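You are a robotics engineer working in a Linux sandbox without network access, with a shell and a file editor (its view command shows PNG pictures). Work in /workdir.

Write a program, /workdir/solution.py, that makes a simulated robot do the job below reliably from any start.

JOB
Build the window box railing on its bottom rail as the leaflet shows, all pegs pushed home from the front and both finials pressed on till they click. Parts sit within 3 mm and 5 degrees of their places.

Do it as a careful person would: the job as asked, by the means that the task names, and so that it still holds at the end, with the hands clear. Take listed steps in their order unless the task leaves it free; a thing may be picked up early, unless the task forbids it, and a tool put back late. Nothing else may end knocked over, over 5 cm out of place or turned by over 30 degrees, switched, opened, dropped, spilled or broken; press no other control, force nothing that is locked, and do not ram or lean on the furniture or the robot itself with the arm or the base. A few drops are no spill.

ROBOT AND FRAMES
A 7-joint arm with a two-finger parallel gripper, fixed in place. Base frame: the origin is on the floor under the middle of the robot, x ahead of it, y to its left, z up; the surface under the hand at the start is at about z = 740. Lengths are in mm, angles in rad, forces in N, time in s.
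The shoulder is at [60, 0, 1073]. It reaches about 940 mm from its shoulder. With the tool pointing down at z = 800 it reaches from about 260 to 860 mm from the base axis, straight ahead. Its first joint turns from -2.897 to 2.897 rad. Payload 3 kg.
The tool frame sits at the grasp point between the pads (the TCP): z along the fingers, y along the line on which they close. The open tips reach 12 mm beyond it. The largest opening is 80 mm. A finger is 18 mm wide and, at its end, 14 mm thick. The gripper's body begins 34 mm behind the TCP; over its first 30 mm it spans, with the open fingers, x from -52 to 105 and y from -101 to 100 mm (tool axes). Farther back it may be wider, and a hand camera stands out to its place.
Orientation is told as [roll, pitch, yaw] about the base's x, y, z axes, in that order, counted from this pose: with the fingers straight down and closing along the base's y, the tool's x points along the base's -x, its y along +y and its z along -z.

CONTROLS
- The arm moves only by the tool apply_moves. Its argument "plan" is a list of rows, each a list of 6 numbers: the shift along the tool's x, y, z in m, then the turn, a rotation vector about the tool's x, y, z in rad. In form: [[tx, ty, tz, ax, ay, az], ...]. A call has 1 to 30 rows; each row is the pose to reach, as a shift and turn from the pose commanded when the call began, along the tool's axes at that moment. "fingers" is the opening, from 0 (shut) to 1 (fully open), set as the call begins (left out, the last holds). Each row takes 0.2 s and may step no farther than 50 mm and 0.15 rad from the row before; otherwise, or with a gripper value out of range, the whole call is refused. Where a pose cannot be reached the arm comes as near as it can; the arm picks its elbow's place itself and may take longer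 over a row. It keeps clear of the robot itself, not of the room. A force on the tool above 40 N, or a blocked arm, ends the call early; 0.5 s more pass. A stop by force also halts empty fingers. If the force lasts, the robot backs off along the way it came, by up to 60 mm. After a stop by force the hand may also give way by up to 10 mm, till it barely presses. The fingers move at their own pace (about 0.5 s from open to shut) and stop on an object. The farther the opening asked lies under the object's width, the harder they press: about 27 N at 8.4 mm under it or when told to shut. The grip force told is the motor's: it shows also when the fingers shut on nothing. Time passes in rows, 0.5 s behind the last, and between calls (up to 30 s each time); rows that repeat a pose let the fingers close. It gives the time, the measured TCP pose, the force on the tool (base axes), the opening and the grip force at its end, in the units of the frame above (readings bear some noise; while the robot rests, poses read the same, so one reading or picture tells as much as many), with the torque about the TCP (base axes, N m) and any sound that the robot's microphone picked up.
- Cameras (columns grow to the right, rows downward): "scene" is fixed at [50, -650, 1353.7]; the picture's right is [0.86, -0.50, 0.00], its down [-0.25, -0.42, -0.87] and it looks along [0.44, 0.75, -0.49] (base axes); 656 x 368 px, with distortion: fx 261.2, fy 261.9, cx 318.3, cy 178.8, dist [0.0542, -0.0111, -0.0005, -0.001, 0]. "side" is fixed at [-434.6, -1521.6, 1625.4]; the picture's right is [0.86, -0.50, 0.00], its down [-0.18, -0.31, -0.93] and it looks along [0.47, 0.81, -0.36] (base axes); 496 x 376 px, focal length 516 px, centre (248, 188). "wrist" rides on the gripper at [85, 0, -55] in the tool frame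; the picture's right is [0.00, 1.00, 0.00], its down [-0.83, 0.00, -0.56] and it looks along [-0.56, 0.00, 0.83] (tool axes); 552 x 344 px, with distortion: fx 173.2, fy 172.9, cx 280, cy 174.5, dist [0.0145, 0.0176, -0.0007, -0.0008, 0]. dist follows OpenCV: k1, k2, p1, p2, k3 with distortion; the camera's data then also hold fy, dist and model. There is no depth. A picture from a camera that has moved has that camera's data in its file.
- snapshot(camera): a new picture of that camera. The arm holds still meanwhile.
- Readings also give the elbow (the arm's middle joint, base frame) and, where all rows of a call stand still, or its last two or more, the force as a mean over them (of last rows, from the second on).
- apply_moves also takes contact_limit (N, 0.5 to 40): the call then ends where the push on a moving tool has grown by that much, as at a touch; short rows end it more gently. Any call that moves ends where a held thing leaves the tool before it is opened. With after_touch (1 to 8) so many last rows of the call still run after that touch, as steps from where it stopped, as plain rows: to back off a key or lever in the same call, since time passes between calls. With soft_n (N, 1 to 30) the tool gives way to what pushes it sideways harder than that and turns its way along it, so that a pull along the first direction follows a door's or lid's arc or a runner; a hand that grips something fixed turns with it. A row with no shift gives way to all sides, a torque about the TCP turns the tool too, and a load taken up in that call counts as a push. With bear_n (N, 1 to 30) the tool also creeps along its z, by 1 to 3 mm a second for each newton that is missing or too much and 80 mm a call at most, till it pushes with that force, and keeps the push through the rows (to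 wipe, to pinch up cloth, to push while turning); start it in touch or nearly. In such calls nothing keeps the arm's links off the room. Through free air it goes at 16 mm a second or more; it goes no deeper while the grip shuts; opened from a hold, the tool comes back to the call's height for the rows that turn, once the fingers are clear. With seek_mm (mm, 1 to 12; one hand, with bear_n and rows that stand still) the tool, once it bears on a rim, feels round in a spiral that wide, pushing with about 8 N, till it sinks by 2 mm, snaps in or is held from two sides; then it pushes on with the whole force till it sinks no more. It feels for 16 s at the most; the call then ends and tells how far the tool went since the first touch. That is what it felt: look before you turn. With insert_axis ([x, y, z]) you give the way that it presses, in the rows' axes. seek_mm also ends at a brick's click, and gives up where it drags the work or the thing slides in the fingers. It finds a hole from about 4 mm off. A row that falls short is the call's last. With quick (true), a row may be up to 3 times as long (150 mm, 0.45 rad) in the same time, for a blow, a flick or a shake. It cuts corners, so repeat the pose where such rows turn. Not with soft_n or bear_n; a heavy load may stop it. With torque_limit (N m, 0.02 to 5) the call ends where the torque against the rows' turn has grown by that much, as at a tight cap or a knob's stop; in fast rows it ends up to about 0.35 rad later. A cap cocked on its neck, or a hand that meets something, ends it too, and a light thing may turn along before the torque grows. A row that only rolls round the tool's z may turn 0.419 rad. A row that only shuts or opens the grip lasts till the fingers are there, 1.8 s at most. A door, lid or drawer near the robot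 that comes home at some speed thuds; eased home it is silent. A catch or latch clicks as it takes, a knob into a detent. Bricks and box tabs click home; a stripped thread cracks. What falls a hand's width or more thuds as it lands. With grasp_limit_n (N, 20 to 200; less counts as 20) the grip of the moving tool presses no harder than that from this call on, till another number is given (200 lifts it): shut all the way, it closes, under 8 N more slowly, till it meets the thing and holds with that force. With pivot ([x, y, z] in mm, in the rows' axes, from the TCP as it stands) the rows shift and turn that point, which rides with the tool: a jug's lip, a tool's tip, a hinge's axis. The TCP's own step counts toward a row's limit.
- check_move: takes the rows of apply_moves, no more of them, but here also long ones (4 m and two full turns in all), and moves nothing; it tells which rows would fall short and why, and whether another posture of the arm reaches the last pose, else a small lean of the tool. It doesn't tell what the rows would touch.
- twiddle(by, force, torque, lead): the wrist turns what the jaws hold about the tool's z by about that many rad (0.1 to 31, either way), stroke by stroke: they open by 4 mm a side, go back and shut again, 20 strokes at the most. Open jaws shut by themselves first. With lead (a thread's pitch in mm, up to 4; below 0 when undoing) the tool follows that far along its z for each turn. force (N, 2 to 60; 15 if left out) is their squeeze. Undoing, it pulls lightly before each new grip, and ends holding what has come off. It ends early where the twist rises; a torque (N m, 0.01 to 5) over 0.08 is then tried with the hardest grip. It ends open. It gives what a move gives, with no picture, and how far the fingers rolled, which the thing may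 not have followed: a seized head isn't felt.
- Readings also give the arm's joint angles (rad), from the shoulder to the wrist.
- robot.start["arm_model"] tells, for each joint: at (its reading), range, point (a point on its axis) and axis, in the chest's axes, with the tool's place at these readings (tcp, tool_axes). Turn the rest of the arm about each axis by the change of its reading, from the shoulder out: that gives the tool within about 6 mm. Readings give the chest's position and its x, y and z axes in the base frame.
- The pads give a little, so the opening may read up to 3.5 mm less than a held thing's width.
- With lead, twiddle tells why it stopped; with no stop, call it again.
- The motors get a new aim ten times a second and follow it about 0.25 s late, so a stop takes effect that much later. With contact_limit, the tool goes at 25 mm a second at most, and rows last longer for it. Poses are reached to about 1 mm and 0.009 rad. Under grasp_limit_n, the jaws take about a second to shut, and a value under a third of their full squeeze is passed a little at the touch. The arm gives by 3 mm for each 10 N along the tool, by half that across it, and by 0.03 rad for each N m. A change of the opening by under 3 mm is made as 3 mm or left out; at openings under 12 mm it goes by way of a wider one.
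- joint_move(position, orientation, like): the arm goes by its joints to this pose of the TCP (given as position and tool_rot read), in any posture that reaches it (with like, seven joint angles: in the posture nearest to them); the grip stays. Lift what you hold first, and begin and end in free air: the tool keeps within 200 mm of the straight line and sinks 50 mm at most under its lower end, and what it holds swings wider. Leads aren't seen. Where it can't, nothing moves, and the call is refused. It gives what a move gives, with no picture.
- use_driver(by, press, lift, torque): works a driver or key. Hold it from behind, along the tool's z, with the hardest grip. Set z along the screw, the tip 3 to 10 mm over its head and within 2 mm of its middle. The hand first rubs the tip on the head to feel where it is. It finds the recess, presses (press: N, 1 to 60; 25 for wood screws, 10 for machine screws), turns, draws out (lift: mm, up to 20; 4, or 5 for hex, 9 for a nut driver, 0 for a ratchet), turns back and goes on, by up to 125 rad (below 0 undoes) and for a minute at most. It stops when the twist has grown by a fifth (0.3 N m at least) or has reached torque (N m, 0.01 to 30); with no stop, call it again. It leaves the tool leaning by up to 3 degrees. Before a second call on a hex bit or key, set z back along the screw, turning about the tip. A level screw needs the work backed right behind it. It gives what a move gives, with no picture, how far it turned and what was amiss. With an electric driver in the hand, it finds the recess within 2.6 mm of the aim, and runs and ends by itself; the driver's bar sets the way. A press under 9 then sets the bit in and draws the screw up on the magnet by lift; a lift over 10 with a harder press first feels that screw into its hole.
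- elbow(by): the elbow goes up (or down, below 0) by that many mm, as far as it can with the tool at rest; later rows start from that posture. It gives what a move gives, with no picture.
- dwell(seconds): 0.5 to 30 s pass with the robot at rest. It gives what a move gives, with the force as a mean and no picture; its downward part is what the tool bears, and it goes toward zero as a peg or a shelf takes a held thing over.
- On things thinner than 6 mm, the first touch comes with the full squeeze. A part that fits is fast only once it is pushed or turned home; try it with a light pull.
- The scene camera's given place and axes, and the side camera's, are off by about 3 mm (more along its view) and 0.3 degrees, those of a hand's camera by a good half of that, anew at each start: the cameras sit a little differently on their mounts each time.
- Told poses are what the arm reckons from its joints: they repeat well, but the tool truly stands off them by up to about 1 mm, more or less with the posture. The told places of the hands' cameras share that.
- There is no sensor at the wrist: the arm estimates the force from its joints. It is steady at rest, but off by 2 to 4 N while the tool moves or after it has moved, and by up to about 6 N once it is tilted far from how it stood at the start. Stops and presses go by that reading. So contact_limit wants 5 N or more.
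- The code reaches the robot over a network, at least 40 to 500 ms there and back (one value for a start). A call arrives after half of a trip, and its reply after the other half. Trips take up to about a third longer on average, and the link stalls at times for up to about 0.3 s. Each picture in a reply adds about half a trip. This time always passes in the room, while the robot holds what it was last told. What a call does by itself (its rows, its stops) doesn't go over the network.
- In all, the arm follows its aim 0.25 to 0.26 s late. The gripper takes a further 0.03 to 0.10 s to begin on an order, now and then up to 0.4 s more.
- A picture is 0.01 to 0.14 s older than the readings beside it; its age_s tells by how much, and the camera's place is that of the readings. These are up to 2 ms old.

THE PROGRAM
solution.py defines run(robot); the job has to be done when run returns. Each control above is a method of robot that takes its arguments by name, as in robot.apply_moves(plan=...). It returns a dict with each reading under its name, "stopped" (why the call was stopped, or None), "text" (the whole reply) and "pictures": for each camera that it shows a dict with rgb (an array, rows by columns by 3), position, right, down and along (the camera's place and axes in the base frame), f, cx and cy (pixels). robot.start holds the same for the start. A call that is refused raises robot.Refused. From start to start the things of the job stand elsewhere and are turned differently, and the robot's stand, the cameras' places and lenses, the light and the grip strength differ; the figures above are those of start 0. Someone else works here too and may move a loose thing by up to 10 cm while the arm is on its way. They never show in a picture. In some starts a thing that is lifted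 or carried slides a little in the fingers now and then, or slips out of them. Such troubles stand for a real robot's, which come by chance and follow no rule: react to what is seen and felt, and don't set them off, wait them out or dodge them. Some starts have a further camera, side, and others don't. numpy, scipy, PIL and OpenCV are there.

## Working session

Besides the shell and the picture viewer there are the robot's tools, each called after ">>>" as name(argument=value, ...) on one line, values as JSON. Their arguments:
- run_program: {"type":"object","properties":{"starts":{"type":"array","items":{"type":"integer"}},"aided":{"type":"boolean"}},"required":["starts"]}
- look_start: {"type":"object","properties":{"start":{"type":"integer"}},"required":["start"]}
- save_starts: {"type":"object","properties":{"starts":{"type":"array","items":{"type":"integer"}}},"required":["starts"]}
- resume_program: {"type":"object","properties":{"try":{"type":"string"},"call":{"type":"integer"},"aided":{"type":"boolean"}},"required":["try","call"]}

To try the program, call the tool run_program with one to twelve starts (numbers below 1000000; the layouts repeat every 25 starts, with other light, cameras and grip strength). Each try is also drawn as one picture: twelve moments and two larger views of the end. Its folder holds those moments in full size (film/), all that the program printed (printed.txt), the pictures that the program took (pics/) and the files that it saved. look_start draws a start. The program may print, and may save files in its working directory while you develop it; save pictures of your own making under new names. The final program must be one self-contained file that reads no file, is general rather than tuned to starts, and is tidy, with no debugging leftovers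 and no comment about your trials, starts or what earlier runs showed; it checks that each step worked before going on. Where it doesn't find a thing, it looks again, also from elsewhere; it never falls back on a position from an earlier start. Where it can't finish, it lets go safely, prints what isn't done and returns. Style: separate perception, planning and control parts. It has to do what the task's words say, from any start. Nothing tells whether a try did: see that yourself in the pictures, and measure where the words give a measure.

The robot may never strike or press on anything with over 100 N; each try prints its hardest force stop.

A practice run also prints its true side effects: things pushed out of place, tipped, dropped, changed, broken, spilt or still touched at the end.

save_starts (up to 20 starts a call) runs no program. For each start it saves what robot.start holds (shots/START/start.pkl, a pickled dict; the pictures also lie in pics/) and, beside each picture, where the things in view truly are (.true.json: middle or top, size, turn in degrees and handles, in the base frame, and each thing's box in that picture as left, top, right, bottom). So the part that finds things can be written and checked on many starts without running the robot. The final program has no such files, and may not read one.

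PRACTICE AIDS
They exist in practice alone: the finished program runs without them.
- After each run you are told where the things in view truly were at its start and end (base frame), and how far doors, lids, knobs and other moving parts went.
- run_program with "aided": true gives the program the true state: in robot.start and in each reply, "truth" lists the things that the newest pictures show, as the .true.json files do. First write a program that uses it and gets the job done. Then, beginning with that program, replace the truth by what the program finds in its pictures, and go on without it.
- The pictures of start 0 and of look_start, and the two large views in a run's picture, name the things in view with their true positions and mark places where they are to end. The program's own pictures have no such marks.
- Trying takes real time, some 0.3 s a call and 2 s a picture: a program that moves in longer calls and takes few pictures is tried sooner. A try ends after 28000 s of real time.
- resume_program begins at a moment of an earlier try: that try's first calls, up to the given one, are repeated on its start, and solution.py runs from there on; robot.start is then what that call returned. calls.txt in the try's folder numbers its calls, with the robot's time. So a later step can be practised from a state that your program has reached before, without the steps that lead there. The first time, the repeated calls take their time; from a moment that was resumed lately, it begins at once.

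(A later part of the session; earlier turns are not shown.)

```bash
cd /workdir && cat src/b_models.py
```

```text
# ======================================================================================
# MODELS
# The bench frame has its origin on the bench top under the middle of the bottom rail,
# x to the back, y to the left and z up. A part's frame has these axes once it is built in.
# ======================================================================================

OTHER, GREEN, BROWN, TAN, RED, CREAM, BLACK, PAPER, HAND = range(9)

RAIL_HALF_WIDTH, RAIL_HALF_LENGTH, RAIL_BOTTOM, RAIL_TOP = 22.0, 230.0, 18.0, 62.0
POST_YS = (200.0, -200.0)
SLOT_YS = tuple(51.0 * k for k in range(-3, 4))
POST_SHOULDERS, POST_HOLES = (-67.5, 55.5), (-84.5, 70.5)
POST_HEIGHT = RAIL_TOP - POST_SHOULDERS[0]
TOP_RAIL_HEIGHT = POST_HEIGHT + POST_HOLES[1]
BOARD_HEIGHT = RAIL_TOP - 22.0 + 78.0
FINIAL_HEIGHT = POST_HEIGHT + 86.0 + 24.0
PEG_SHOULDER = -12.5
BLOCK_TOP, BLOCK_HOLES = 40.0, ((45.0, -302.0), (45.0, -378.0))
RACK_FLOOR, RACK_TOP = 6.0, 26.0
RACK_SLOTS = tuple(itertools.product((-150.0, -90.0, -30.0, 30.0), (300.0, 370.0)))
CRADLE_YS = tuple(-281.0 - 36.0 * k for k in range(4))
BENCH_LOW, BENCH_HIGH = np.array([-290.0, -435.0]), np.array([303.0, 560.0])

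FACE_FRONT, FACE_BACK = turn(-90 * DEG * Y), turn(90 * DEG * Y)
HALF_TURN = turn(np.pi * Z)
TOOL_DOWN = turn(np.pi * Y)
WIDEST, FINGER_TIP = 80.0, 12.2


def both_faces(ring, material, at, half_thickness):
    """The two openings of a hole that runs through a part from front to back."""
    return [Opening(ring, material, at @ side @ FACE_FRONT @ shift(z=half_thickness))
            for side in (np.eye(4), HALF_TURN)]


def bottom_rail_shape():
    solids = [brick((-RAIL_HALF_WIDTH, -RAIL_HALF_LENGTH, RAIL_BOTTOM),
                    (RAIL_HALF_WIDTH, RAIL_HALF_LENGTH, RAIL_TOP), BROWN)]
    solids += [brick((-55, y - 16, 0), (55, y + 16, 30), TAN) for y in (-130, 130)]
    openings = [Opening(rectangle(5.35, 23.5), BROWN, shift(0, y, RAIL_TOP)) for y in SLOT_YS]
    for y in POST_YS:
        openings.append(Opening(rectangle(8.45, 11.5), BROWN, shift(0, y, RAIL_TOP)))
        openings += both_faces(circle(4.4), BROWN, shift(0, y, POST_HEIGHT + POST_HOLES[0]), RAIL_HALF_WIDTH)
    return Shape(solids, openings)


def post_shape():
    low, high = POST_SHOULDERS
    return Shape(
        [brick((-17, -17, low), (17, 17, high), BROWN),
         Loft([rectangle(5, 8, -100.5), rectangle(8, 11, -96.5), rectangle(8, 11, low)], BROWN),
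         Loft([rectangle(8, 11, high), rectangle(8, 11, 82), rectangle(5.3, 8.3, 86)], BROWN),
         Loft([circle(4.9, 86), circle(4.9, 97.5), circle(3.2, 100.3)], TAN)],
        [opening for z in POST_HOLES for opening in both_faces(circle(4.5), BROWN, shift(z=z), 8)])


def peg_shape():
    return Shape([Loft([circle(7.9, -30), circle(7.9, PEG_SHOULDER)], TAN, FACE_BACK),
                  Loft([circle(3.8, PEG_SHOULDER), circle(3.8, 26.5), circle(1.3, 30.5)], TAN, FACE_BACK)])


def board_shape(material, half_cutout):
    """A board with chamfered ends; half_cutout is one side of its motif, from foot to top."""
    motif = [(z, y, 0) for y, z in half_cutout]
    motif += [(z, -y, 0) for y, z in half_cutout[-2:0:-1]]
    return Shape([Loft([rectangle(3.5, 21.5, -78), rectangle(5, 23, -75),
                        rectangle(5, 23, 75), rectangle(3, 21, 78)], material)],
                 both_faces(np.array(motif[::-1], float), material, np.eye(4), 5))


def top_rail_shape():
    openings = []
    for y in POST_YS:
        openings.append(Opening(rectangle(8.5, 11.5), BROWN, shift(0, y, 15)))
        openings += both_faces(circle(4.4), BROWN, shift(y=y), RAIL_HALF_WIDTH)
    openings.append(Opening(rectangle(10, 181), BROWN, shift(z=-15) @ TOOL_DOWN))
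    return Shape([brick((-RAIL_HALF_WIDTH, -RAIL_HALF_LENGTH, -15),
                        (RAIL_HALF_WIDTH, RAIL_HALF_LENGTH, 15), BROWN)], openings)


def finial_shape():
    return Shape([Ball(17, (0, 0, 7), RED), Loft([circle(14, -24), circle(14, -7)], RED)])


HEART_MOTIF = ((0, 1), (12.3, 16), (12.3, 23), (6.5, 27.5), (0, 22))
FIR_MOTIF = ((0, -12), (11, -6), (0, 28))

LANDMARKS = [
    bottom_rail_shape(),
    Shape([brick((19, -405, 0), (71, -275, BLOCK_TOP), TAN)],
          [Opening(rectangle(9, 12), TAN, shift(*hole, BLOCK_TOP)) for hole in BLOCK_HOLES]),
    Shape([brick((-190, y - 10, 0), (-120, y + 10, 12), TAN) for y in (-150, 150)]),
    Shape([brick((-170, 265, 0), (50, 405, RACK_TOP), TAN)]),
]
PEG_TRAY = Shape([brick((-97, -405, 0), (-30, -265, 3), BLACK)]
                 + [brick((-66, y - 7, 3), (-38, y + 7, 19), BLACK) for y in CRADLE_YS])
BENCH_TOP = Shape([brick((*BENCH_LOW, -20), (BENCH_HIGH[0], 1500, 0), GREEN)])
NEIGHBOUR = Shape([brick((-30, 488, 0), (BENCH_HIGH[0], 1500, 160), OTHER),
                   brick((60, 520, 160), (BENCH_HIGH[0], 1500, 340), OTHER)])
FIXTURES = LANDMARKS + [PEG_TRAY, BENCH_TOP, NEIGHBOUR]

HAND_BODY = Shape([brick((-23, -104, -130), (23, 104, -36), HAND)])
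FINGER = Shape([Loft([rectangle(9.4, 8.6, -9) + 7.8 * Y, rectangle(9, 7.4, 12) + 6.8 * Y], HAND),
                Loft([rectangle(10.8, 8, -26) + 18.5 * Y, rectangle(9.4, 5, -8) + 12 * Y], HAND),
                Loft([rectangle(10.8, 13, -45) + 13.5 * Y, rectangle(10.8, 8, -24) + 18.5 * Y], HAND)])


FIXED_BOXES = Boxes.between(
    ((*BENCH_LOW, -60), (BENCH_HIGH[0], 1500, 0)),
    ((-RAIL_HALF_WIDTH, -RAIL_HALF_LENGTH, RAIL_BOTTOM), (RAIL_HALF_WIDTH, RAIL_HALF_LENGTH, RAIL_TOP)),
    *(((-55, y - 16, 0), (55, y + 16, 30)) for y in (-130, 130)),
    *(((-190, y - 10, 0), (-120, y + 10, 12)) for y in (-150, 150)),
    ((19, -405, 0), (71, -275, BLOCK_TOP)),
    ((-170, 265, 0), (50, 405, RACK_TOP)),
    ((-97, -405, 0), (-30, -265, 3)),
    *(((-66, y - 7, 0), (-38, y + 7, 19)) for y in CRADLE_YS),
    ((-30, 488, 0), (BENCH_HIGH[0], 1500, 160)), ((50, 500, 0), (BENCH_HIGH[0], 1500, 360)),
    ((335, 100, -700), (1200, 1500, 1500)), ((560, -1500, -700), (1200, 100, 1500)),
    ((-600, -1500, -700), (1200, -620, 60)), ((-600, -1500, 0), (1200, -720, 300)),
)
UNSEEN_BOXES = Boxes.between(((*BENCH_LOW, 0), (*BENCH_HIGH, 205)), ((200, -300, 0), (320, 320, 275)))

CAMERA = shift(85, 0, -55) @ pose(np.array([Y, -unit([0.83, 0, 0.56]), unit([-0.56, 0, 0.83])]).T)
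HAND_BOXES = Boxes.between(
    ((-20, -103, -62), (20, 103, -34), 4), ((-32, -103, -100), (32, 103, -58), 8),
    ((-52, -17, -82), (-20, 17, -45)), ((-47, -90, -165), (47, 47, -100), 15),
) + Boxes.between(((-17, -14, -24), (17, 14, 0))).at(CAMERA) + Boxes.rods(
    np.array([[88.0, 0, -76]]), np.array([[35.0, 0, -105]]), [14.0])
FINGER_BOXES = Boxes.between(((-9.2, 0, -8), (9.2, 14, FINGER_TIP), 1), ((-10.6, 0, -38), (10.6, 26.5, -24), 1)) + (
    Boxes.between(((-9.8, -12, -39), (9.8, 0, -1.5), 1)).at(shift(0, 14, FINGER_TIP) @ turn(18 * DEG * X)))
PAD_POINTS = np.mgrid[-7.5:8:3, 0:1, -4:12:3].reshape(3, -1).T


def jaws(tools, opening):
    """The poses of the two fingers, each with its pad's face in its own x-z plane."""
    out = pose(position=np.multiply.outer(np.divide(opening, 2), Y))
    return tools @ out, tools @ HALF_TURN @ out


def hand_clearance(tools, opening, obstacles, most=15.0):
    return np.min([HAND_BOXES.at(tools).clearance(obstacles, most)]
                  + [FINGER_BOXES.at(jaw).clearance(obstacles, most) for jaw in jaws(tools, opening)], 0)


def turns_about(axis, count):
    return turn(np.outer(np.arange(count) * 2 * np.pi / count, axis))


def slides(axis, farthest):
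    return pose(position=np.outer(np.arange(-farthest, farthest + 1, 6), axis))


@dataclass
class Grasps(Table):
    """Ways to put the hand to a part, in the part's frame."""
    tool: np.ndarray
    width: np.ndarray
    cost: np.ndarray


def pinches(boxes, *families, step=10):
    """Grasps from all sides of a part that leave the hand clear of it and the pads well on it.

    A family is the axis that the fingers close along, the part's width there, the points to
    aim at, and how far short of them the tool may stay.
    """
    rows = []
    for closing, width, centres, depths in families:
        level = pose(np.array([cross(closing, Z), closing, Z]).T)
        rows += [(shift(*centre) @ level @ spin @ shift(z=-depth), width, depth / 20 + np.linalg.norm(centre) / 300)
                 for centre in centres for depth in depths for spin in turns_about(Y, 360 // step)]
    grasps = Grasps(*map(np.array, zip(*rows)))
    pads = PAD_POINTS @ grasps.tool[:, :3, :3].transpose(0, 2, 1) + grasps.tool[:, None, :3, 3]
    cover = boxes.contain(pads).mean(1)
    grasps.cost += 1 - cover
    return grasps[(cover > 0.13) & (hand_clearance(grasps.tool, grasps.width + 6, boxes) > 2.2)]


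def presses_from_above(*points):
    """The shut fingertips set flat on some points."""
    tools = np.array([shift(*point) @ spin @ TOOL_DOWN @ shift(z=-FINGER_TIP)
                      for point in points for spin in turns_about(Z, 8)])
    return Grasps(tools, np.zeros(len(tools)), np.zeros(len(tools)))


def presses_on_head():
    """The foremost edge or corner of the shut fingertips set against a peg's head."""
    tilts = np.arange(10, 51, 10) * DEG
    tools = (turn(np.outer(-tilts, Y))[:, None] @ turns_about(Z, 16) @ TOOL_DOWN).reshape(-1, 4, 4)
    corners = rectangle(9, 14, FINGER_TIP) @ tools[:, :3, :3].transpose(0, 2, 1)
    foremost = corners[..., :1] > corners[..., :1].max(1, keepdims=True) - 0.5
    tools[:, :3, 3] = (-30, 0, -1.5) - (corners * foremost).sum(1) / foremost.sum(1)
    return Grasps(tools, np.zeros(len(tools)), np.repeat(abs(tilts - 0.5), 16) + 1.2 * abs(tools[:, 0, 1]))


@dataclass(eq=False)
class Kind:
    """A kind of part in the kit."""
    name: str
    count: int
    shape: Shape
    boxes: Boxes             # its bulk, for keeping clear of it
    symmetries: np.ndarray   # the turns that leave it as it is
    end_for_end: np.ndarray
    lookalikes: list         # series of further changes of pose that leave it looking much the same
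    rests: list              # the attitudes in which it is found on a level top, the steadiest first
    grasps: Grasps = None
    presses: Grasps = None


UPSIDE_DOWN, ON_ITS_SIDE = turn(np.pi * X), turn(90 * DEG * X)


def post_kind():
    low, high = POST_SHOULDERS
    boxes = Boxes.between(((-17, -17, low), (17, 17, high)), ((-8, -11, -100.5), (8, 11, 86)),
                          ((-5, -5, 86), (5, 5, 100.5), 2))
    body = np.outer([-52, -34, -16, 0, 14, 28, 36, 44], Z)
    grasps = pinches(boxes, (X, 34, body, (0, 7, 14)), (Y, 34, body, (0, 7, 14)),
                     (X, 16, [74 * Z], (0, 5)), (Y, 22, [74 * Z], (0, 5)))
    return Kind("post", 2, post_shape(), boxes, turns_about(Z, 2), shift(z=low + high) @ UPSIDE_DOWN,
                [slides(Z, 30), turns_about(Z, 24)[:12], slides(Z, 6)], [FACE_FRONT, ON_ITS_SIDE, np.eye(4)],
                grasps, presses_from_above(100.5 * Z))


def peg_kind():
    boxes = Boxes.between(((-31.5, -8, -8), (PEG_SHOULDER + 1.5, 8, 8), 7.5), ((PEG_SHOULDER, -4, -4), (30.5, 4, 4), 4))
    grasps = pinches(boxes, (Y, 16, np.outer([-21, -25], X), (0, 3, 5.5, 8)), step=5)
    return Kind("peg", 4, peg_shape(), boxes, turns_about(X, 36), HALF_TURN, [], [turn(5 * DEG * Y)],
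                grasps, presses_on_head())


def board_kind(name, count, material, motif):
    boxes = Boxes.between(((-5, -23, -78), (5, 23, 78)))
    grasps = pinches(boxes, (X, 10, [66 * Z], (0, 4)), (Y, 46, np.outer([66, 45, 0], Z), (0, 9, 13, 17)))
    return Kind(name, count, board_shape(material, motif), boxes, turns_about(Z, 2), UPSIDE_DOWN, [slides(Z, 18)],
                [FACE_FRONT, np.eye(4)], grasps, presses_from_above(78 * Z))


def top_rail_kind():
    boxes = Boxes.between(((-RAIL_HALF_WIDTH, -RAIL_HALF_LENGTH, -15), (RAIL_HALF_WIDTH, RAIL_HALF_LENGTH, 15)))
    grasps = pinches(boxes, (X, 44, np.outer([-24, 0, 24], Y), (0, 6)), step=15)
    return Kind("top rail", 1, top_rail_shape(), boxes, turns_about(Z, 2), UPSIDE_DOWN, [slides(Y, 54)],
                [np.eye(4)], grasps, presses_from_above(15 * Z))


def finial_kind():
    boxes = Boxes.between(((-17, -17, -10), (17, 17, 24), 17), ((-14, -14, -24), (14, 14, -7), 4))
    return Kind("finial", 2, finial_shape(), boxes, turns_about(Z, 24), UPSIDE_DOWN, [],
                [np.eye(4), turn(85 * DEG * Y)], pinches(boxes, (Y, 34, [7 * Z], (0, 3, 6)), step=5),
                presses_from_above(24 * Z))


def leaflet_kind():
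    """The leaflet on its stand: not a part of the kit, but it stands loose on the bench."""
    sheet = shift(-100) @ turn(33 * DEG * Y)
    shape = Shape([Loft([rectangle(2, 212), rectangle(2, 212, 317)], PAPER, sheet), brick((-96, -208, 0), (96, 208, 2), PAPER)])
    boxes = Boxes.between(((-6, -215, 0), (12, 215, 322))).at(sheet) + Boxes.between(
        ((-98, -211, 0), (100, 211, 3)), ((20, -211, 0), (100, 211, 170)))
    return Kind("leaflet", 1, shape, boxes, np.eye(4)[None], np.eye(4), [], [np.eye(4)])


LEAFLET, LEAFLET_PLACE = leaflet_kind(), shift(180)
POST, PEG, TOP_RAIL, FINIAL = post_kind(), peg_kind(), top_rail_kind(), finial_kind()
HEART, FIR = board_kind("heart board", 4, RED, HEART_MOTIF), board_kind("fir board", 3, CREAM, FIR_MOTIF)
KINDS = TOP_RAIL, POST, FINIAL, HEART, FIR, PEG


@dataclass(eq=False)
class Seat:
    """A place for a part, and how the part gets into it."""
    pose: np.ndarray
    way: np.ndarray = field(default_factory=lambda: -Z)  # the direction in which it goes in
    depth: float = 0.0    # how far it travels from the mouth till it is home
    hover: float = 14.0   # how far before the mouth it is lined up
    short: float = 0.0    # how far from home it is let go, to be pressed home afterwards
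    force: float = 7.0    # the push that sets it in
    fast: bool = False    # whether it must be pressed home

    @property
    def travel(self):
        """The shift from where the part is let go back to where it is lined up."""
        return -self.way * (self.depth + self.hover - self.short)

    def backed(self, distance):
        return moved(self.pose, -distance * self.way)


def peg_seats(height):
    return [Seat(shift(-RAIL_HALF_WIDTH - PEG_SHOULDER, y, height), X, 43, 6, 22, 14, True) for y in POST_YS]


def board_seats(ys):
    return [Seat(shift(0, y, BOARD_HEIGHT), depth=22, force=12) for y in ys]


STEPS = (
    ("posts", POST, [Seat(shift(0, y, POST_HEIGHT), depth=33, force=16) for y in POST_YS]),
    ("lower pegs", PEG, peg_seats(POST_HEIGHT + POST_HOLES[0])),
    ("heart boards", HEART, board_seats(SLOT_YS[::2])),
    ("fir boards", FIR, board_seats(SLOT_YS[1::2])),
    ("top rail", TOP_RAIL, [Seat(shift(z=TOP_RAIL_HEIGHT), depth=45, force=16)]),
    ("upper pegs", PEG, peg_seats(TOP_RAIL_HEIGHT)),
    ("finials", FINIAL, [Seat(shift(0, y, FINIAL_HEIGHT), depth=14.5, force=14, fast=True) for y in POST_YS]),
)
RACK_SEATS = [Seat(shift(x, y, RACK_FLOOR + 78), depth=RACK_TOP - RACK_FLOOR, force=12) for x, y in RACK_SLOTS]
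BLOCK_SEATS = [Seat(shift(x, y, BLOCK_TOP - POST_SHOULDERS[0]), depth=33, force=16) for x, y in BLOCK_HOLES]
HOLDERS = {POST: BLOCK_SEATS, HEART: RACK_SEATS, FIR: RACK_SEATS, TOP_RAIL: [Seat(shift(-164, 0, 27))]}
```

```bash
cd /workdir && cat src/c_perception.py
```

```text
# ======================================================================================
# PERCEPTION
# ======================================================================================

# Mean and spread of each material's colour as (log red/green, log green/blue, log brightness),
# in a picture that is balanced so that the bench top has BENCH_COLOUR.
BENCH_COLOUR = np.array([62.0, 78.0, 60.0])
COLOURS = {OTHER: ((0.05, 0.15, 4.5), (0.35, 0.30, 0.8)), GREEN: ((-0.22, 0.23, 4.4), (0.08, 0.12, 0.35)),
           BROWN: ((0.44, 0.58, 4.2), (0.08, 0.22, 0.35)), TAN: ((0.21, 0.43, 4.9), (0.06, 0.17, 0.33)),
           RED: ((1.05, 0.35, 4.05), (0.25, 0.20, 0.4)), CREAM: ((0.07, 0.17, 5.05), (0.05, 0.08, 0.3)),
           BLACK: ((0.05, 0.03, 3.4), (0.15, 0.15, 0.3)), PAPER: ((0.03, 0.05, 5.2), (0.05, 0.07, 0.4))}
MOST_GAIN = 3.0
EDGE_NOISE = 0.6
EDGE_WORTH = 20.0


def colour_mixtures():
    """The share of each pure colour in the look of each material: shade, holes and print."""
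    shares = 0.9 * np.eye(HAND + 1, len(COLOURS))
    shares[:, [OTHER, BLACK]] += 0.06, 0.04
    shares[PAPER, [PAPER, BROWN, TAN, RED]] = 0.65, 0.12, 0.08, 0.05
    shares[OTHER, [OTHER, PAPER, TAN, BROWN]] = 0.55, 0.2, 0.1, 0.05
    return shares


def material_likelihoods(rgb):
    """For each material, how well it accounts for each pixel's colour (log likelihood)."""
    red, green, blue = rgb.reshape(-1, 3).T
    bench = (green > 1.05 * red) & (green > 1.02 * blue) & (green > 25)
    reference = np.median(rgb.reshape(-1, 3)[bench], 0) if bench.mean() > 0.01 else BENCH_COLOUR
    red, green, blue = np.log(rgb.reshape(-1, 3) * BENCH_COLOUR / reference + 20).T.astype(np.float32)
    features = red - green, green - blue, (red + green + blue) / 3
    pure = [np.exp(-0.5 * sum(((f - m) / s) ** 2 for f, m, s in zip(features, mean, spread))) / np.prod(spread)
            for mean, spread in (COLOURS[material] for material in sorted(COLOURS))]
    return np.log(colour_mixtures() @ np.array(pure) + 1e-3).astype(np.float32)


@dataclass(eq=False)
class Body:
    """A shape at a pose."""
    shape: Shape
    pose: np.ndarray


@dataclass(eq=False)
class Part(Body):
    """A part of the kit, where it is believed to be."""
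    kind: Kind
    built: bool = False


FIXED = [Body(shape, np.eye(4)) for shape in FIXTURES]


@lru_cache
def pixel_rays(size, focal, centre, distortion):
    """The ray through each pixel of a camera, in its own axes and scaled to a depth of one."""
    pixels = np.stack(np.meshgrid(*map(np.arange, size)), -1).reshape(-1, 1, 2)
    flat = cv2.undistortPointsIter((pixels - np.array(centre)) / focal, np.eye(3), np.array(distortion),
                                   None, None, (3, 30, 1e-6))
    return np.c_[flat[:, 0], np.ones(len(flat))]


class View:
    """One picture with its camera; hand lists the bodies of the gripper that hide a part of it."""

    def __init__(self, picture, hand=()):
        self.rgb = np.asarray(picture["rgb"], np.float32)
        self.size = self.rgb.shape[1::-1]
        self.focal = picture["f"], picture.get("fy", picture["f"])
        self.centre = picture["cx"] - 0.5, picture["cy"] - 0.5
        self.distortion = tuple(map(float, picture.get("dist", np.zeros(5))))
        axes = np.array([picture["right"], picture["down"], picture["along"]]).T
        self.pose = pose(Rotation.from_matrix(axes).as_matrix(), picture["position"])
        self.hand = list(hand)
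        self.likelihood = material_likelihoods(self.rgb)

    @property
    def eye(self):
        return self.pose[:3, 3]

    def reframe(self, frame):
        """Tell the camera's place in another frame, given that frame's pose in the present one."""
        for item in [self] + self.hand:
            item.pose = inverse(frame) @ item.pose

    def project(self, points):
        """Pixels and depths of points."""
        local = (points - self.eye) @ self.pose[:3, :3]
        depth = local[..., 2]
        x, y = (np.clip(local[..., k] / np.maximum(depth, 1e-3), -4, 4) for k in (0, 1))
        k1, k2, p1, p2, k3 = self.distortion
        r2 = np.minimum(x * x + y * y, 4.5)
        gain = 1 + r2 * (k1 + r2 * (k2 + r2 * k3)) + 2 * (p1 * y + p2 * x)
        return np.stack([x * gain + p2 * r2, y * gain + p1 * r2], -1) * self.focal + self.centre, depth

    def rays(self, numbers=slice(None)):
        """The rays through the pixels with these numbers."""
        return pixel_rays(self.size, self.focal, self.centre, self.distortion)[numbers] @ self.pose[:3, :3].T

    def holds(self, pixels, border=0):
        x, y = pixels[..., 0], pixels[..., 1]
        return (x >= border) & (y >= border) & (x <= self.size[0] - 1 - border) & (y <= self.size[1] - 1 - border)

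    def pixels_round(self, body):
        """The numbers of the pixels in a box that holds all of the body's picture."""
        pixels, depth = self.project(place(body.pose, body.shape.bounds.points))
        if depth.max() < 20:
            return np.zeros(0, int)
        pixels = pixels[depth >= 20]
        low = np.clip(pixels.min(0) - 12, 0, self.size).astype(int)
        high = np.clip(pixels.max(0) + 12, 0, self.size).astype(int)
        return (np.arange(low[1], high[1])[:, None] * self.size[0] + np.arange(low[0], high[0])).ravel()

    def gain(self, numbers, material, instead_of):
        """How much better one material accounts for these pixels than another."""
        gain = self.likelihood[material, numbers] - self.likelihood[instead_of, numbers]
        return np.clip(gain, -MOST_GAIN, MOST_GAIN)


def cast(bodies, eye, rays):
    """What each ray meets first: its depth, its material and the number of its body."""
    depth = np.full(len(rays), np.inf)
    material, number = np.full(len(rays), OTHER), np.full(len(rays), -1)
    for k, body in enumerate(bodies):
        axes = body.pose[:3, :3]
        reach, stuff = body.shape.hit((eye - body.pose[:3, 3]) @ axes, rays @ axes)
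        nearer = reach < depth
        depth[nearer], material[nearer], number[nearer] = reach[nearer], stuff[nearer], k
    return depth, material, number


def visible_edges(view, body, bodies):
    """The edge samples of a body that the view shows, with what lies on either side."""
    points, tangents, outward, kind, material = body.shape.edges(place(inverse(body.pose), view.eye))
    points = place(body.pose, points)
    tangents, outward = tangents @ body.pose[:3, :3].T, outward @ body.pose[:3, :3].T
    pixels, depth = view.project(points)
    across = unit(cross(points - view.eye, tangents))
    across *= np.sign((across * outward).sum(1))[:, None]
    along = view.project(points + 0.1 * tangents)[0] - pixels
    normals = unit(along[:, ::-1] * [1, -1])
    normals *= np.sign((normals * (view.project(points + 0.1 * across)[0] - pixels)).sum(1))[:, None]
    keep = np.flatnonzero((depth > 20) & view.holds(pixels, 6)
                          & (np.linalg.norm(along, axis=1) * depth > 0.03 * view.focal[0]))
    rays = (points[keep] - view.eye) / depth[keep, None]
    step = across[keep] * 2.2 / view.focal[0]
    scene = [body] + [other for other in bodies if other is not body] + view.hand
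    reach, stuff, number = (a.reshape(3, -1) for a in cast(scene, view.eye, np.vstack([rays - step, rays, rays + step])))
    hidden = (reach[1] < depth[keep] - 2.5) | ((number > 0) & (reach < depth[keep] - 8)).any(0) | (stuff == HAND).any(0)
    hidden |= (kind[keep] != RIM) & (reach[2] < depth[keep] - 8)
    keep, beyond = keep[~hidden], stuff[2][~hidden]
    return dict(index=keep, points=points[keep], pixels=pixels[keep], normals=normals[keep], kind=kind[keep],
                material=material[keep], beyond=beyond, depth=depth[keep])


def find_edges(view, edges, reach):
    """For each edge sample, how many pixels outward the picture shows it, and how surely."""
    steps = np.arange(-reach - 3, reach + 3.1, 0.5)
    normals = edges["normals"][:, None]
    line = edges["pixels"][:, None] + steps[:, None] * normals
    sideways = normals[..., ::-1] * [1, -1]
    colour = sum(cv2.remap(view.rgb, (line + k * sideways).astype(np.float32), None, cv2.INTER_CUBIC,
                           borderMode=cv2.BORDER_REPLICATE) for k in (-0.8, 0, 0.8)) / 3
    slope = ndimage.gaussian_filter1d(colour, 1.2, axis=1, order=1) * 2
    strength = np.linalg.norm(slope, axis=2)
    strength[edges["kind"] == RIM] *= slope[edges["kind"] == RIM].sum(2) < 0
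    peak = (strength >= np.roll(strength, 1, 1)) & (strength > np.roll(strength, -1, 1)) & (abs(steps) <= reach)
    best = (peak * strength * np.exp(-(steps / reach) ** 2)).argmax(1)
    rows = np.arange(len(best))
    before, top, after = (strength[rows, best + k] for k in (-1, 0, 1))
    offset = steps[best] + 0.25 * (after - before) / np.maximum(2 * top - before - after, 1e-6)
    return offset, peak[rows, best] * np.clip((top - 2.5) / 10, 0, 1)


def edge_equations(view, body, bodies, reach):
    """Weighted linear equations for the twist of a body, in its own frame, that fits its edges.

    Also gives the share of its edge samples that already lie on an edge of the picture.
    """
    edges = visible_edges(view, body, bodies)
    if not len(edges["points"]):
        return np.zeros((0, 6)), np.zeros(0), np.zeros(0)
    offset, sure = find_edges(view, edges, reach)
    points, axes = edges["points"], body.pose[:3, :3]
    slope = np.stack([((view.project(points + 0.1 * axis)[0] - edges["pixels"]) * edges["normals"]).sum(1) / 0.1
                      for axis in axes.T], 1)
    rows = np.c_[slope, cross(place(inverse(body.pose), points), slope)]
    weight = np.sqrt(sure / (1 + (offset / (0.3 * reach)) ** 2)) / EDGE_NOISE
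    return rows * weight[:, None], offset * weight, sure * np.exp(-(offset / (0.6 * reach)) ** 2)


def twist_map(frame):
    """The matrix that tells a twist given in a frame as a twist in that frame's parent."""
    axes = frame[:3, :3]
    return np.block([[axes, cross(frame[:3, 3], axes.T).T], [np.zeros((3, 3)), axes]])


def fit(body, views, bodies, spread=(8.0, 8.0, 8.0, 0.2, 0.2, 0.2), frame=None, reaches=(4, 3, 2, 2, 1.5)):
    """Move a body onto its edges in the views, and tell how well each edge sample then matches.

    spread is the doubt about its pose beforehand, as a twist in the given frame (or its own).
    """
    first = body.pose
    prior = twist_map(np.eye(4) if frame is None else inverse(frame) @ first) / np.array(spread)[:, None]
    for reach in reaches:
        rows, offsets, match = map(np.concatenate, zip(*(edge_equations(view, body, bodies, reach) for view in views)))
        offsets = np.r_[offsets, -prior @ to_twist(inverse(first) @ body.pose)]
        body.pose = body.pose @ from_twist(np.linalg.lstsq(np.vstack([rows, prior]), offsets, rcond=None)[0])
    return match


def support(body, views, bodies, most=MOST_GAIN, against=None):
    """How much better the views' colours are accounted for with the body than without it.

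    Gives the sum over the pixels that show it, and how many these are. With against, a material,
    the body is weighed against that instead of against what lies behind it.
    """
    total, area = 0.0, 0
    others = [other for other in bodies if other is not body]
    for view in views:
        numbers = view.pixels_round(body)
        depth, material, _ = cast([body], view.eye, view.rays(numbers))
        numbers, depth, material = (a[np.isfinite(depth)] for a in (numbers, depth, material))
        behind, backdrop, _ = cast(others + view.hand, view.eye, view.rays(numbers))
        shown = (depth < behind) & (backdrop != HAND)
        rival = backdrop[shown] if against is None else against
        total += np.minimum(view.gain(numbers[shown], material[shown], rival), most).sum()
        area += shown.sum()
    return total, area


class Backdrop:
    """What the known bodies account for in some views, to score guesses at further things."""

    def __init__(self, views, bodies):
        self.views = views
        self.layers = [cast(list(bodies) + view.hand, view.eye, view.rays())[:2] for view in views]

    def add(self, body):
        for view, (depth, material) in zip(self.views, self.layers):
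            numbers = view.pixels_round(body)
            reach, stuff, _ = cast([body], view.eye, view.rays(numbers))
            nearer = reach < depth[numbers]
            depth[numbers[nearer]], material[numbers[nearer]] = reach[nearer], stuff[nearer]

    def gain(self, points, materials):
        """The gain from having these materials at these points: a mean over the views that show each."""
        total, count = 0, 1.5
        for view, (depth, backdrop) in zip(self.views, self.layers):
            pixels, distance = view.project(points)
            shown = view.holds(pixels) & (distance > 20)
            numbers = ((pixels[..., 1] + 0.5).astype(int) * view.size[0] + (pixels[..., 0] + 0.5).astype(int)) * shown
            behind = backdrop[numbers]
            shown &= (distance < depth[numbers]) & (behind != HAND)
            total = total + shown * view.gain(numbers, materials, behind)
            count = count + (shown & (behind != materials))
        return total / count

    def score(self, guesses, points, materials):
        placed = points @ np.swapaxes(guesses[..., :3, :3], -1, -2) + guesses[..., None, :3, 3]
        return self.gain(placed, materials).mean(-1)

    def best_poses(self, guesses, points, materials, spread, random):
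        """Breed guesses at a pose, in ever fewer families, till the points in their materials gain the most."""
        families = guesses[:, None]
        for scale, count in zip(np.geomspace(1, 0.15, 20), np.geomspace(120, 3, 20).astype(int)):
            scores = self.score(families, points, materials)
            order = np.argsort(-scores.max(1))[:count]
            best = families[order, scores.argmax(1)[order]]
            size = len(best), min(720 // count, 70), 6
            twists = random.normal(size=size) * spread * scale * random.random(size) ** 3
            twists[:, 0] = 0
            families = best[:, None] @ from_twist(twists.reshape(-1, 6)).reshape(*size[:2], 4, 4)
        return best, scores.max(1)[order]


def random_yaws(random, count):
    return turn(np.outer(random.uniform(-np.pi, np.pi, count), Z))


def locate_bench(views, height, random):
    """A first guess at the bench's pose, from the colours of what is fixed on it, and its score."""
    points, materials = bench_pattern(random, 330, 200)
    guesses = random_yaws(random, 30000)
    bearing = np.arctan2(guesses[:, 1, 0], guesses[:, 0, 0]) + random.uniform(-0.9, 0.9, len(guesses))
    distance = random.uniform(400, 850, len(guesses))
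    guesses[:, :3, 3] = np.c_[distance * np.cos(bearing), distance * np.sin(bearing), np.full(len(guesses), height)]
    backdrop = Backdrop(views, [])
    scores = np.concatenate([backdrop.score(batch, points[::3], materials[::3]) for batch in np.array_split(guesses, 10)])
    found, scores = backdrop.best_poses(guesses[np.argsort(-scores)[:1000]], points, materials,
                                        np.array([150, 150, 0, 0, 0, 0.4]), random)
    return found[0], scores[0]


def bench_pattern(random, count, margin):
    """Points on top of the bench and its fixtures, with their materials: as many of each material.

    They lie within a margin of a change of colour.
    """
    spots = np.stack(np.meshgrid(*map(np.arange, BENCH_LOW - 9, BENCH_HIGH - 80, (3, 3)), [0.0]), -1)[:, :, 0]
    eye = np.array([0.0, 0.0, 1e5])
    depth, material, _ = cast(FIXED + [Body(LEAFLET.shape, LEAFLET_PLACE)] * (margin > 50), eye, spots.reshape(-1, 3) - eye)
    colours, width = material.reshape(spots.shape[:2]), 1 + 2 * int(margin / 3)
    near = (ndimage.maximum_filter(colours, width) != ndimage.minimum_filter(colours, width)).ravel()
    chosen = np.concatenate([random.choice(np.flatnonzero(near & (material == stuff)), share * count // 9)
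                             for stuff, share in ((GREEN, 3), (BROWN, 2), (TAN, 2), (PAPER, 1), (BLACK, 1))
                             if stuff in material])
    return eye + depth[chosen, None] * (spots.reshape(-1, 3)[chosen] - eye), material[chosen]


def calibrate(views, bodies, mount=np.eye(4)):
    """Fit the views to the landmarks' edges: where the bench is, and how the camera sits on the hand.

    Each view is corrected in place. Gives the bench's pose in the frame that the views had, the
    camera's offset from its told pose, and the share of edge samples that match.
    """
    told = [view.pose @ inverse(mount) for view in views]
    spread = np.r_[30, 30, 10, 0.002, 0.002, 0.1, [1.5] * 3, [0.004] * 3, ([0.3] * 3 + [0.001] * 3) * len(views)]
    twists = np.zeros((2 + len(views), 6))
    twists[1] = to_twist(mount)
    for reach in (7, 5, 4, 3, 2, 2, 1.5, 1.5):
        system, offsets, matches = [np.diag(1 / spread)], [-twists.ravel() / spread], []
        for (k, view), landmark in itertools.product(enumerate(views), FIXED[:len(LANDMARKS)]):
            rows, offset, match = edge_equations(view, landmark, bodies, reach)
            block = np.zeros((len(rows), 2 + len(views), 6))
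            block[:, 0] = rows
            block[:, 1] = block[:, 2 + k] = -rows @ twist_map(view.pose)
            system.append(block.reshape(len(rows), spread.size))
            offsets.append(offset)
            matches.append(match)
        twists += np.linalg.lstsq(np.vstack(system), np.concatenate(offsets), rcond=None)[0].reshape(-1, 6)
        bench, mount, *errors = from_twist(twists)
        for view, first, error in zip(views, told, errors):
            view.pose = inverse(bench) @ first @ mount @ error
    for body in (body for view in views for body in view.hand):
        body.pose = inverse(bench) @ body.pose
    return bench, mount, np.concatenate(matches).mean()


def skin_points(shape, random, count=70):
    """Points just under a shape's surface, more of them toward its ends, with their materials."""
    low, high = shape.vertices.min(0), shape.vertices.max(0)
    shares = np.where(high - low > 100, random.beta(0.5, 0.5, (90 * count, 3)), random.random((90 * count, 3)))
    points = low + shares * (high - low)
    distances = np.array([solid.distance(points) for solid in shape.solids])
    skin = np.flatnonzero(abs(distances.min(0) + 1.5) < 1.2)[:count]
    return points[skin], np.array([solid.material for solid in shape.solids])[distances.argmin(0)[skin]]


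def merit(body, guess, views, bodies, reach=2.5):
    """How well the colours and edges in the views bear out a body at a pose."""
    others = [other for other in bodies if other is not body]
    body = Body(body.shape, guess)
    match = np.concatenate([edge_equations(view, body, others, reach)[2] for view in views])
    return support(body, views, others, most=1.0)[0] + EDGE_WORTH * (match - 0.35).sum()


def settle(part, views, bodies, guesses=None):
    """Fit a part to the views, trying the poses that look much like the best of some guesses.

    Edges alone would not turn it end for end, slide it along its length or roll it over.
    """
    def fitted(guess):
        part.pose = guess
        fit(part, views, bodies)
        return part.pose

    def best(choices, reach=2.5):
        return max(choices, key=lambda guess: merit(part, guess, views, bodies, reach))

    found, results = best([fitted(guess) for guess in ([part.pose] if guesses is None else guesses)]), []
    ends = found, found @ part.kind.end_for_end
    for guess in [end for end in ends if end[2, 2] > -0.75] or ends:
        for changes in part.kind.lookalikes:
            guess = fitted(best(guess @ changes))
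        results.append(fitted(guess))
    part.pose = best(results, 1.5)


def search(kind, backdrop, bodies, random):
    """The likeliest part of a kind among what the backdrop leaves unexplained."""
    points, materials = skin_points(kind.shape, random)
    spots = np.mgrid[-320:330:9, -470:490:9, 5:100:11].reshape(3, -1).T.astype(float)
    gain = backdrop.gain(spots, kind.shape.solids[0].material)
    seeds = spots[random.choice(np.argsort(-gain)[:kind.shape.vertices.std(0).max().astype(int) * 12], 3000)]
    guesses = random_yaws(random, len(seeds)) @ np.array(kind.rests)[random.integers(len(kind.rests), size=len(seeds))]
    guesses[:, :3, 3] = seeds - (guesses[:, :3, :3] @ random.choice(points, len(seeds))[..., None])[..., 0]
    lowest = (guesses[:, 2, :3] @ kind.shape.vertices.T).min(1)
    guesses[:, 2, 3] = np.where(random.random(len(seeds)) < 0.5, -lowest, np.maximum(guesses[:, 2, 3], -lowest))
    size = np.linalg.norm(points, axis=1).max()
    spread = np.repeat([10 + size / 4, 0.1 + 30 / size], 3)
    found, _ = backdrop.best_poses(guesses, points, materials, spread, random)
    part = Part(kind.shape, found[0], kind)
    settle(part, backdrop.views, bodies, found)
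    return part


def boards_in_rack(backdrop, bodies):
    """The boards that stand in the rack, told by the colours of their tops."""
    boards = []
    for x, y in RACK_SLOTS:
        frame = shift(x, y, RACK_FLOOR + 78)
        top = place(frame, np.mgrid[0:1, -16:17:4, 62:75:4].reshape(3, -1).T)
        gains = [backdrop.gain(top, kind.shape.solids[0].material).mean() for kind in (HEART, FIR)]
        if max(gains) > 0.6:
            kind = (HEART, FIR)[np.argmax(gains)]
            boards.append(Part(kind.shape, frame, kind))
    for board in boards:
        fit(board, backdrop.views, bodies + boards, (2.0, 2.0, 0.5, 0.02, 0.04, 0.03), reaches=(2, 1.5))
    return boards


def find_leaflet(backdrop, bodies, random):
    """The leaflet, which stands somewhere behind the rail."""
    level = np.array([1.0, 1.0, 0.0, 0.0, 0.0, 0.003])
    guesses = LEAFLET_PLACE @ from_twist(random.normal(size=(1000, 6)) * 60 * level)
    found, _ = backdrop.best_poses(guesses, *skin_points(LEAFLET.shape, random, 200), 60 * level, random)
    leaflet = Part(LEAFLET.shape, found[0], LEAFLET)
    fit(leaflet, backdrop.views, bodies, 20 * level + 1e-4, reaches=(7, 5, 4, 3, 2, 2))
    return leaflet


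def likeness(body, views, bodies):
    """How well the views bear out a body: by colour and by edges (about 1 each at best), and its area."""
    gain, area = support(body, views, bodies, most=1.0, against=OTHER)
    match = np.concatenate([edge_equations(view, body, bodies, 2.5)[2] for view in views])
    return gain / max(area, 1), match.mean() if len(match) else 0.0, area


class Scene:
    """What is believed about the loose things on the bench."""

    def __init__(self, random):
        self.parts, self.random = [], random

    @property
    def bodies(self):
        return FIXED + self.parts

    def missing(self, kind):
        return kind.count - sum(part.kind is kind for part in self.parts)

    def gone(self, views):
        """The parts that the views show not to be where they are believed."""
        verdicts = ((part, *likeness(part, views, self.bodies)) for part in self.parts)
        return [part for part, colour, edges, area in verdicts
                if area > 250 and (colour < 0 or (colour < 0.5 and edges < 0.3))]

    def update(self, views):
        """Forget what is no longer where it was, fit the rest anew and search for what is missing."""
        for part in self.parts:
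            if part.kind is not LEAFLET:
                fit(part, views, self.bodies, (0.5, 0.5, 0.5, 0.01, 0.01, 0.01), reaches=(3, 2, 1.5))
        self.parts[:] = [part for part in self.parts if part.kind is not LEAFLET and not self.doubts(part, views)]
        backdrop, found = Backdrop(views, self.bodies), []

        def adopt(part):
            self.parts.append(part)
            backdrop.add(part)

        adopt(find_leaflet(backdrop, self.bodies, self.random))
        for board in boards_in_rack(backdrop, self.bodies):
            if self.missing(board.kind) and all(apart(board.pose, part.pose)[0] > 20 for part in self.parts):
                adopt(board)
        for kind in KINDS:
            for _ in range(self.missing(kind) + 1):
                if self.missing(kind) and self.believable(part := search(kind, backdrop, self.bodies, self.random), views):
                    adopt(part)
                    found.append(part)
        for part in found if len(found) > 1 else ():
            if part.kind is not PEG:
                settle(part, views, self.bodies)

    def doubts(self, part, views):
        colour, edges, area = likeness(part, views, self.bodies)
        return area > 250 and (colour < 0.3 or edges < 0.45)

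    def believable(self, part, views):
        colour, edges, area = likeness(part, views, self.bodies)
        gain = support(part, views, self.bodies)[0]
        return colour > 0.5 and edges > (0.6 if part.kind is PEG else 0.4) and gain > max(300, area)

    def confirm(self, part, view, doubt=1.5):
        """Fit a part to one view from close by; False where the view does not bear it out."""
        before = part.pose
        fit(part, [view], self.bodies, np.repeat([doubt, doubt / 50], 3), reaches=(5, 4, 3, 2, 1.5))
        if part.kind is POST and not part.built:
            fitted = part.pose
            rivals = [fitted @ flip @ roll for flip in (np.eye(4), POST.end_for_end) for roll in turns_about(Z, 4)[:2]]
            part.pose = max(rivals, key=lambda guess: merit(part, guess, [view], self.bodies, 1.5))
        colour, edges, _ = likeness(part, [view], self.bodies)
        if colour > 0.4 and edges > 0.45:
            return True
        part.pose = before
        return False

    def in_hand(self, part, tool, view):
        """Fit a held part, which can slide and turn only in the plane of the pads."""
        def attempt(start, spread, reaches):
            part.pose = start
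            fit(part, [view], self.bodies, (spread, 0.1, spread, 0.003, spread / 50, 0.003), tool, reaches)
            return part.pose

        believed = part.pose
        near = attempt(believed, 0.6, (3, 2, 1.5))
        if likeness(part, [view], self.bodies)[1] > 0.7:
            return
        backdrop = Backdrop([view], [body for body in self.bodies if body is not part])
        grip, plane = inverse(tool) @ believed, np.array([12, 0, 12, 0, 0.4, 0])
        points, materials = skin_points(part.shape, self.random, 200)
        guesses = tool @ from_twist(self.random.normal(size=(400, 6)) * plane / 2)
        found, _ = backdrop.best_poses(guesses, place(grip, points), materials, plane, self.random)
        rivals = [attempt(start, 6.0, (10, 7, 5, 3, 2, 1.5)) for start in [believed, *(found @ grip)]]
        part.pose = max([near] + rivals, key=lambda guess: merit(part, guess, [view], self.bodies, 1.5) + 60 * (guess is near))
```

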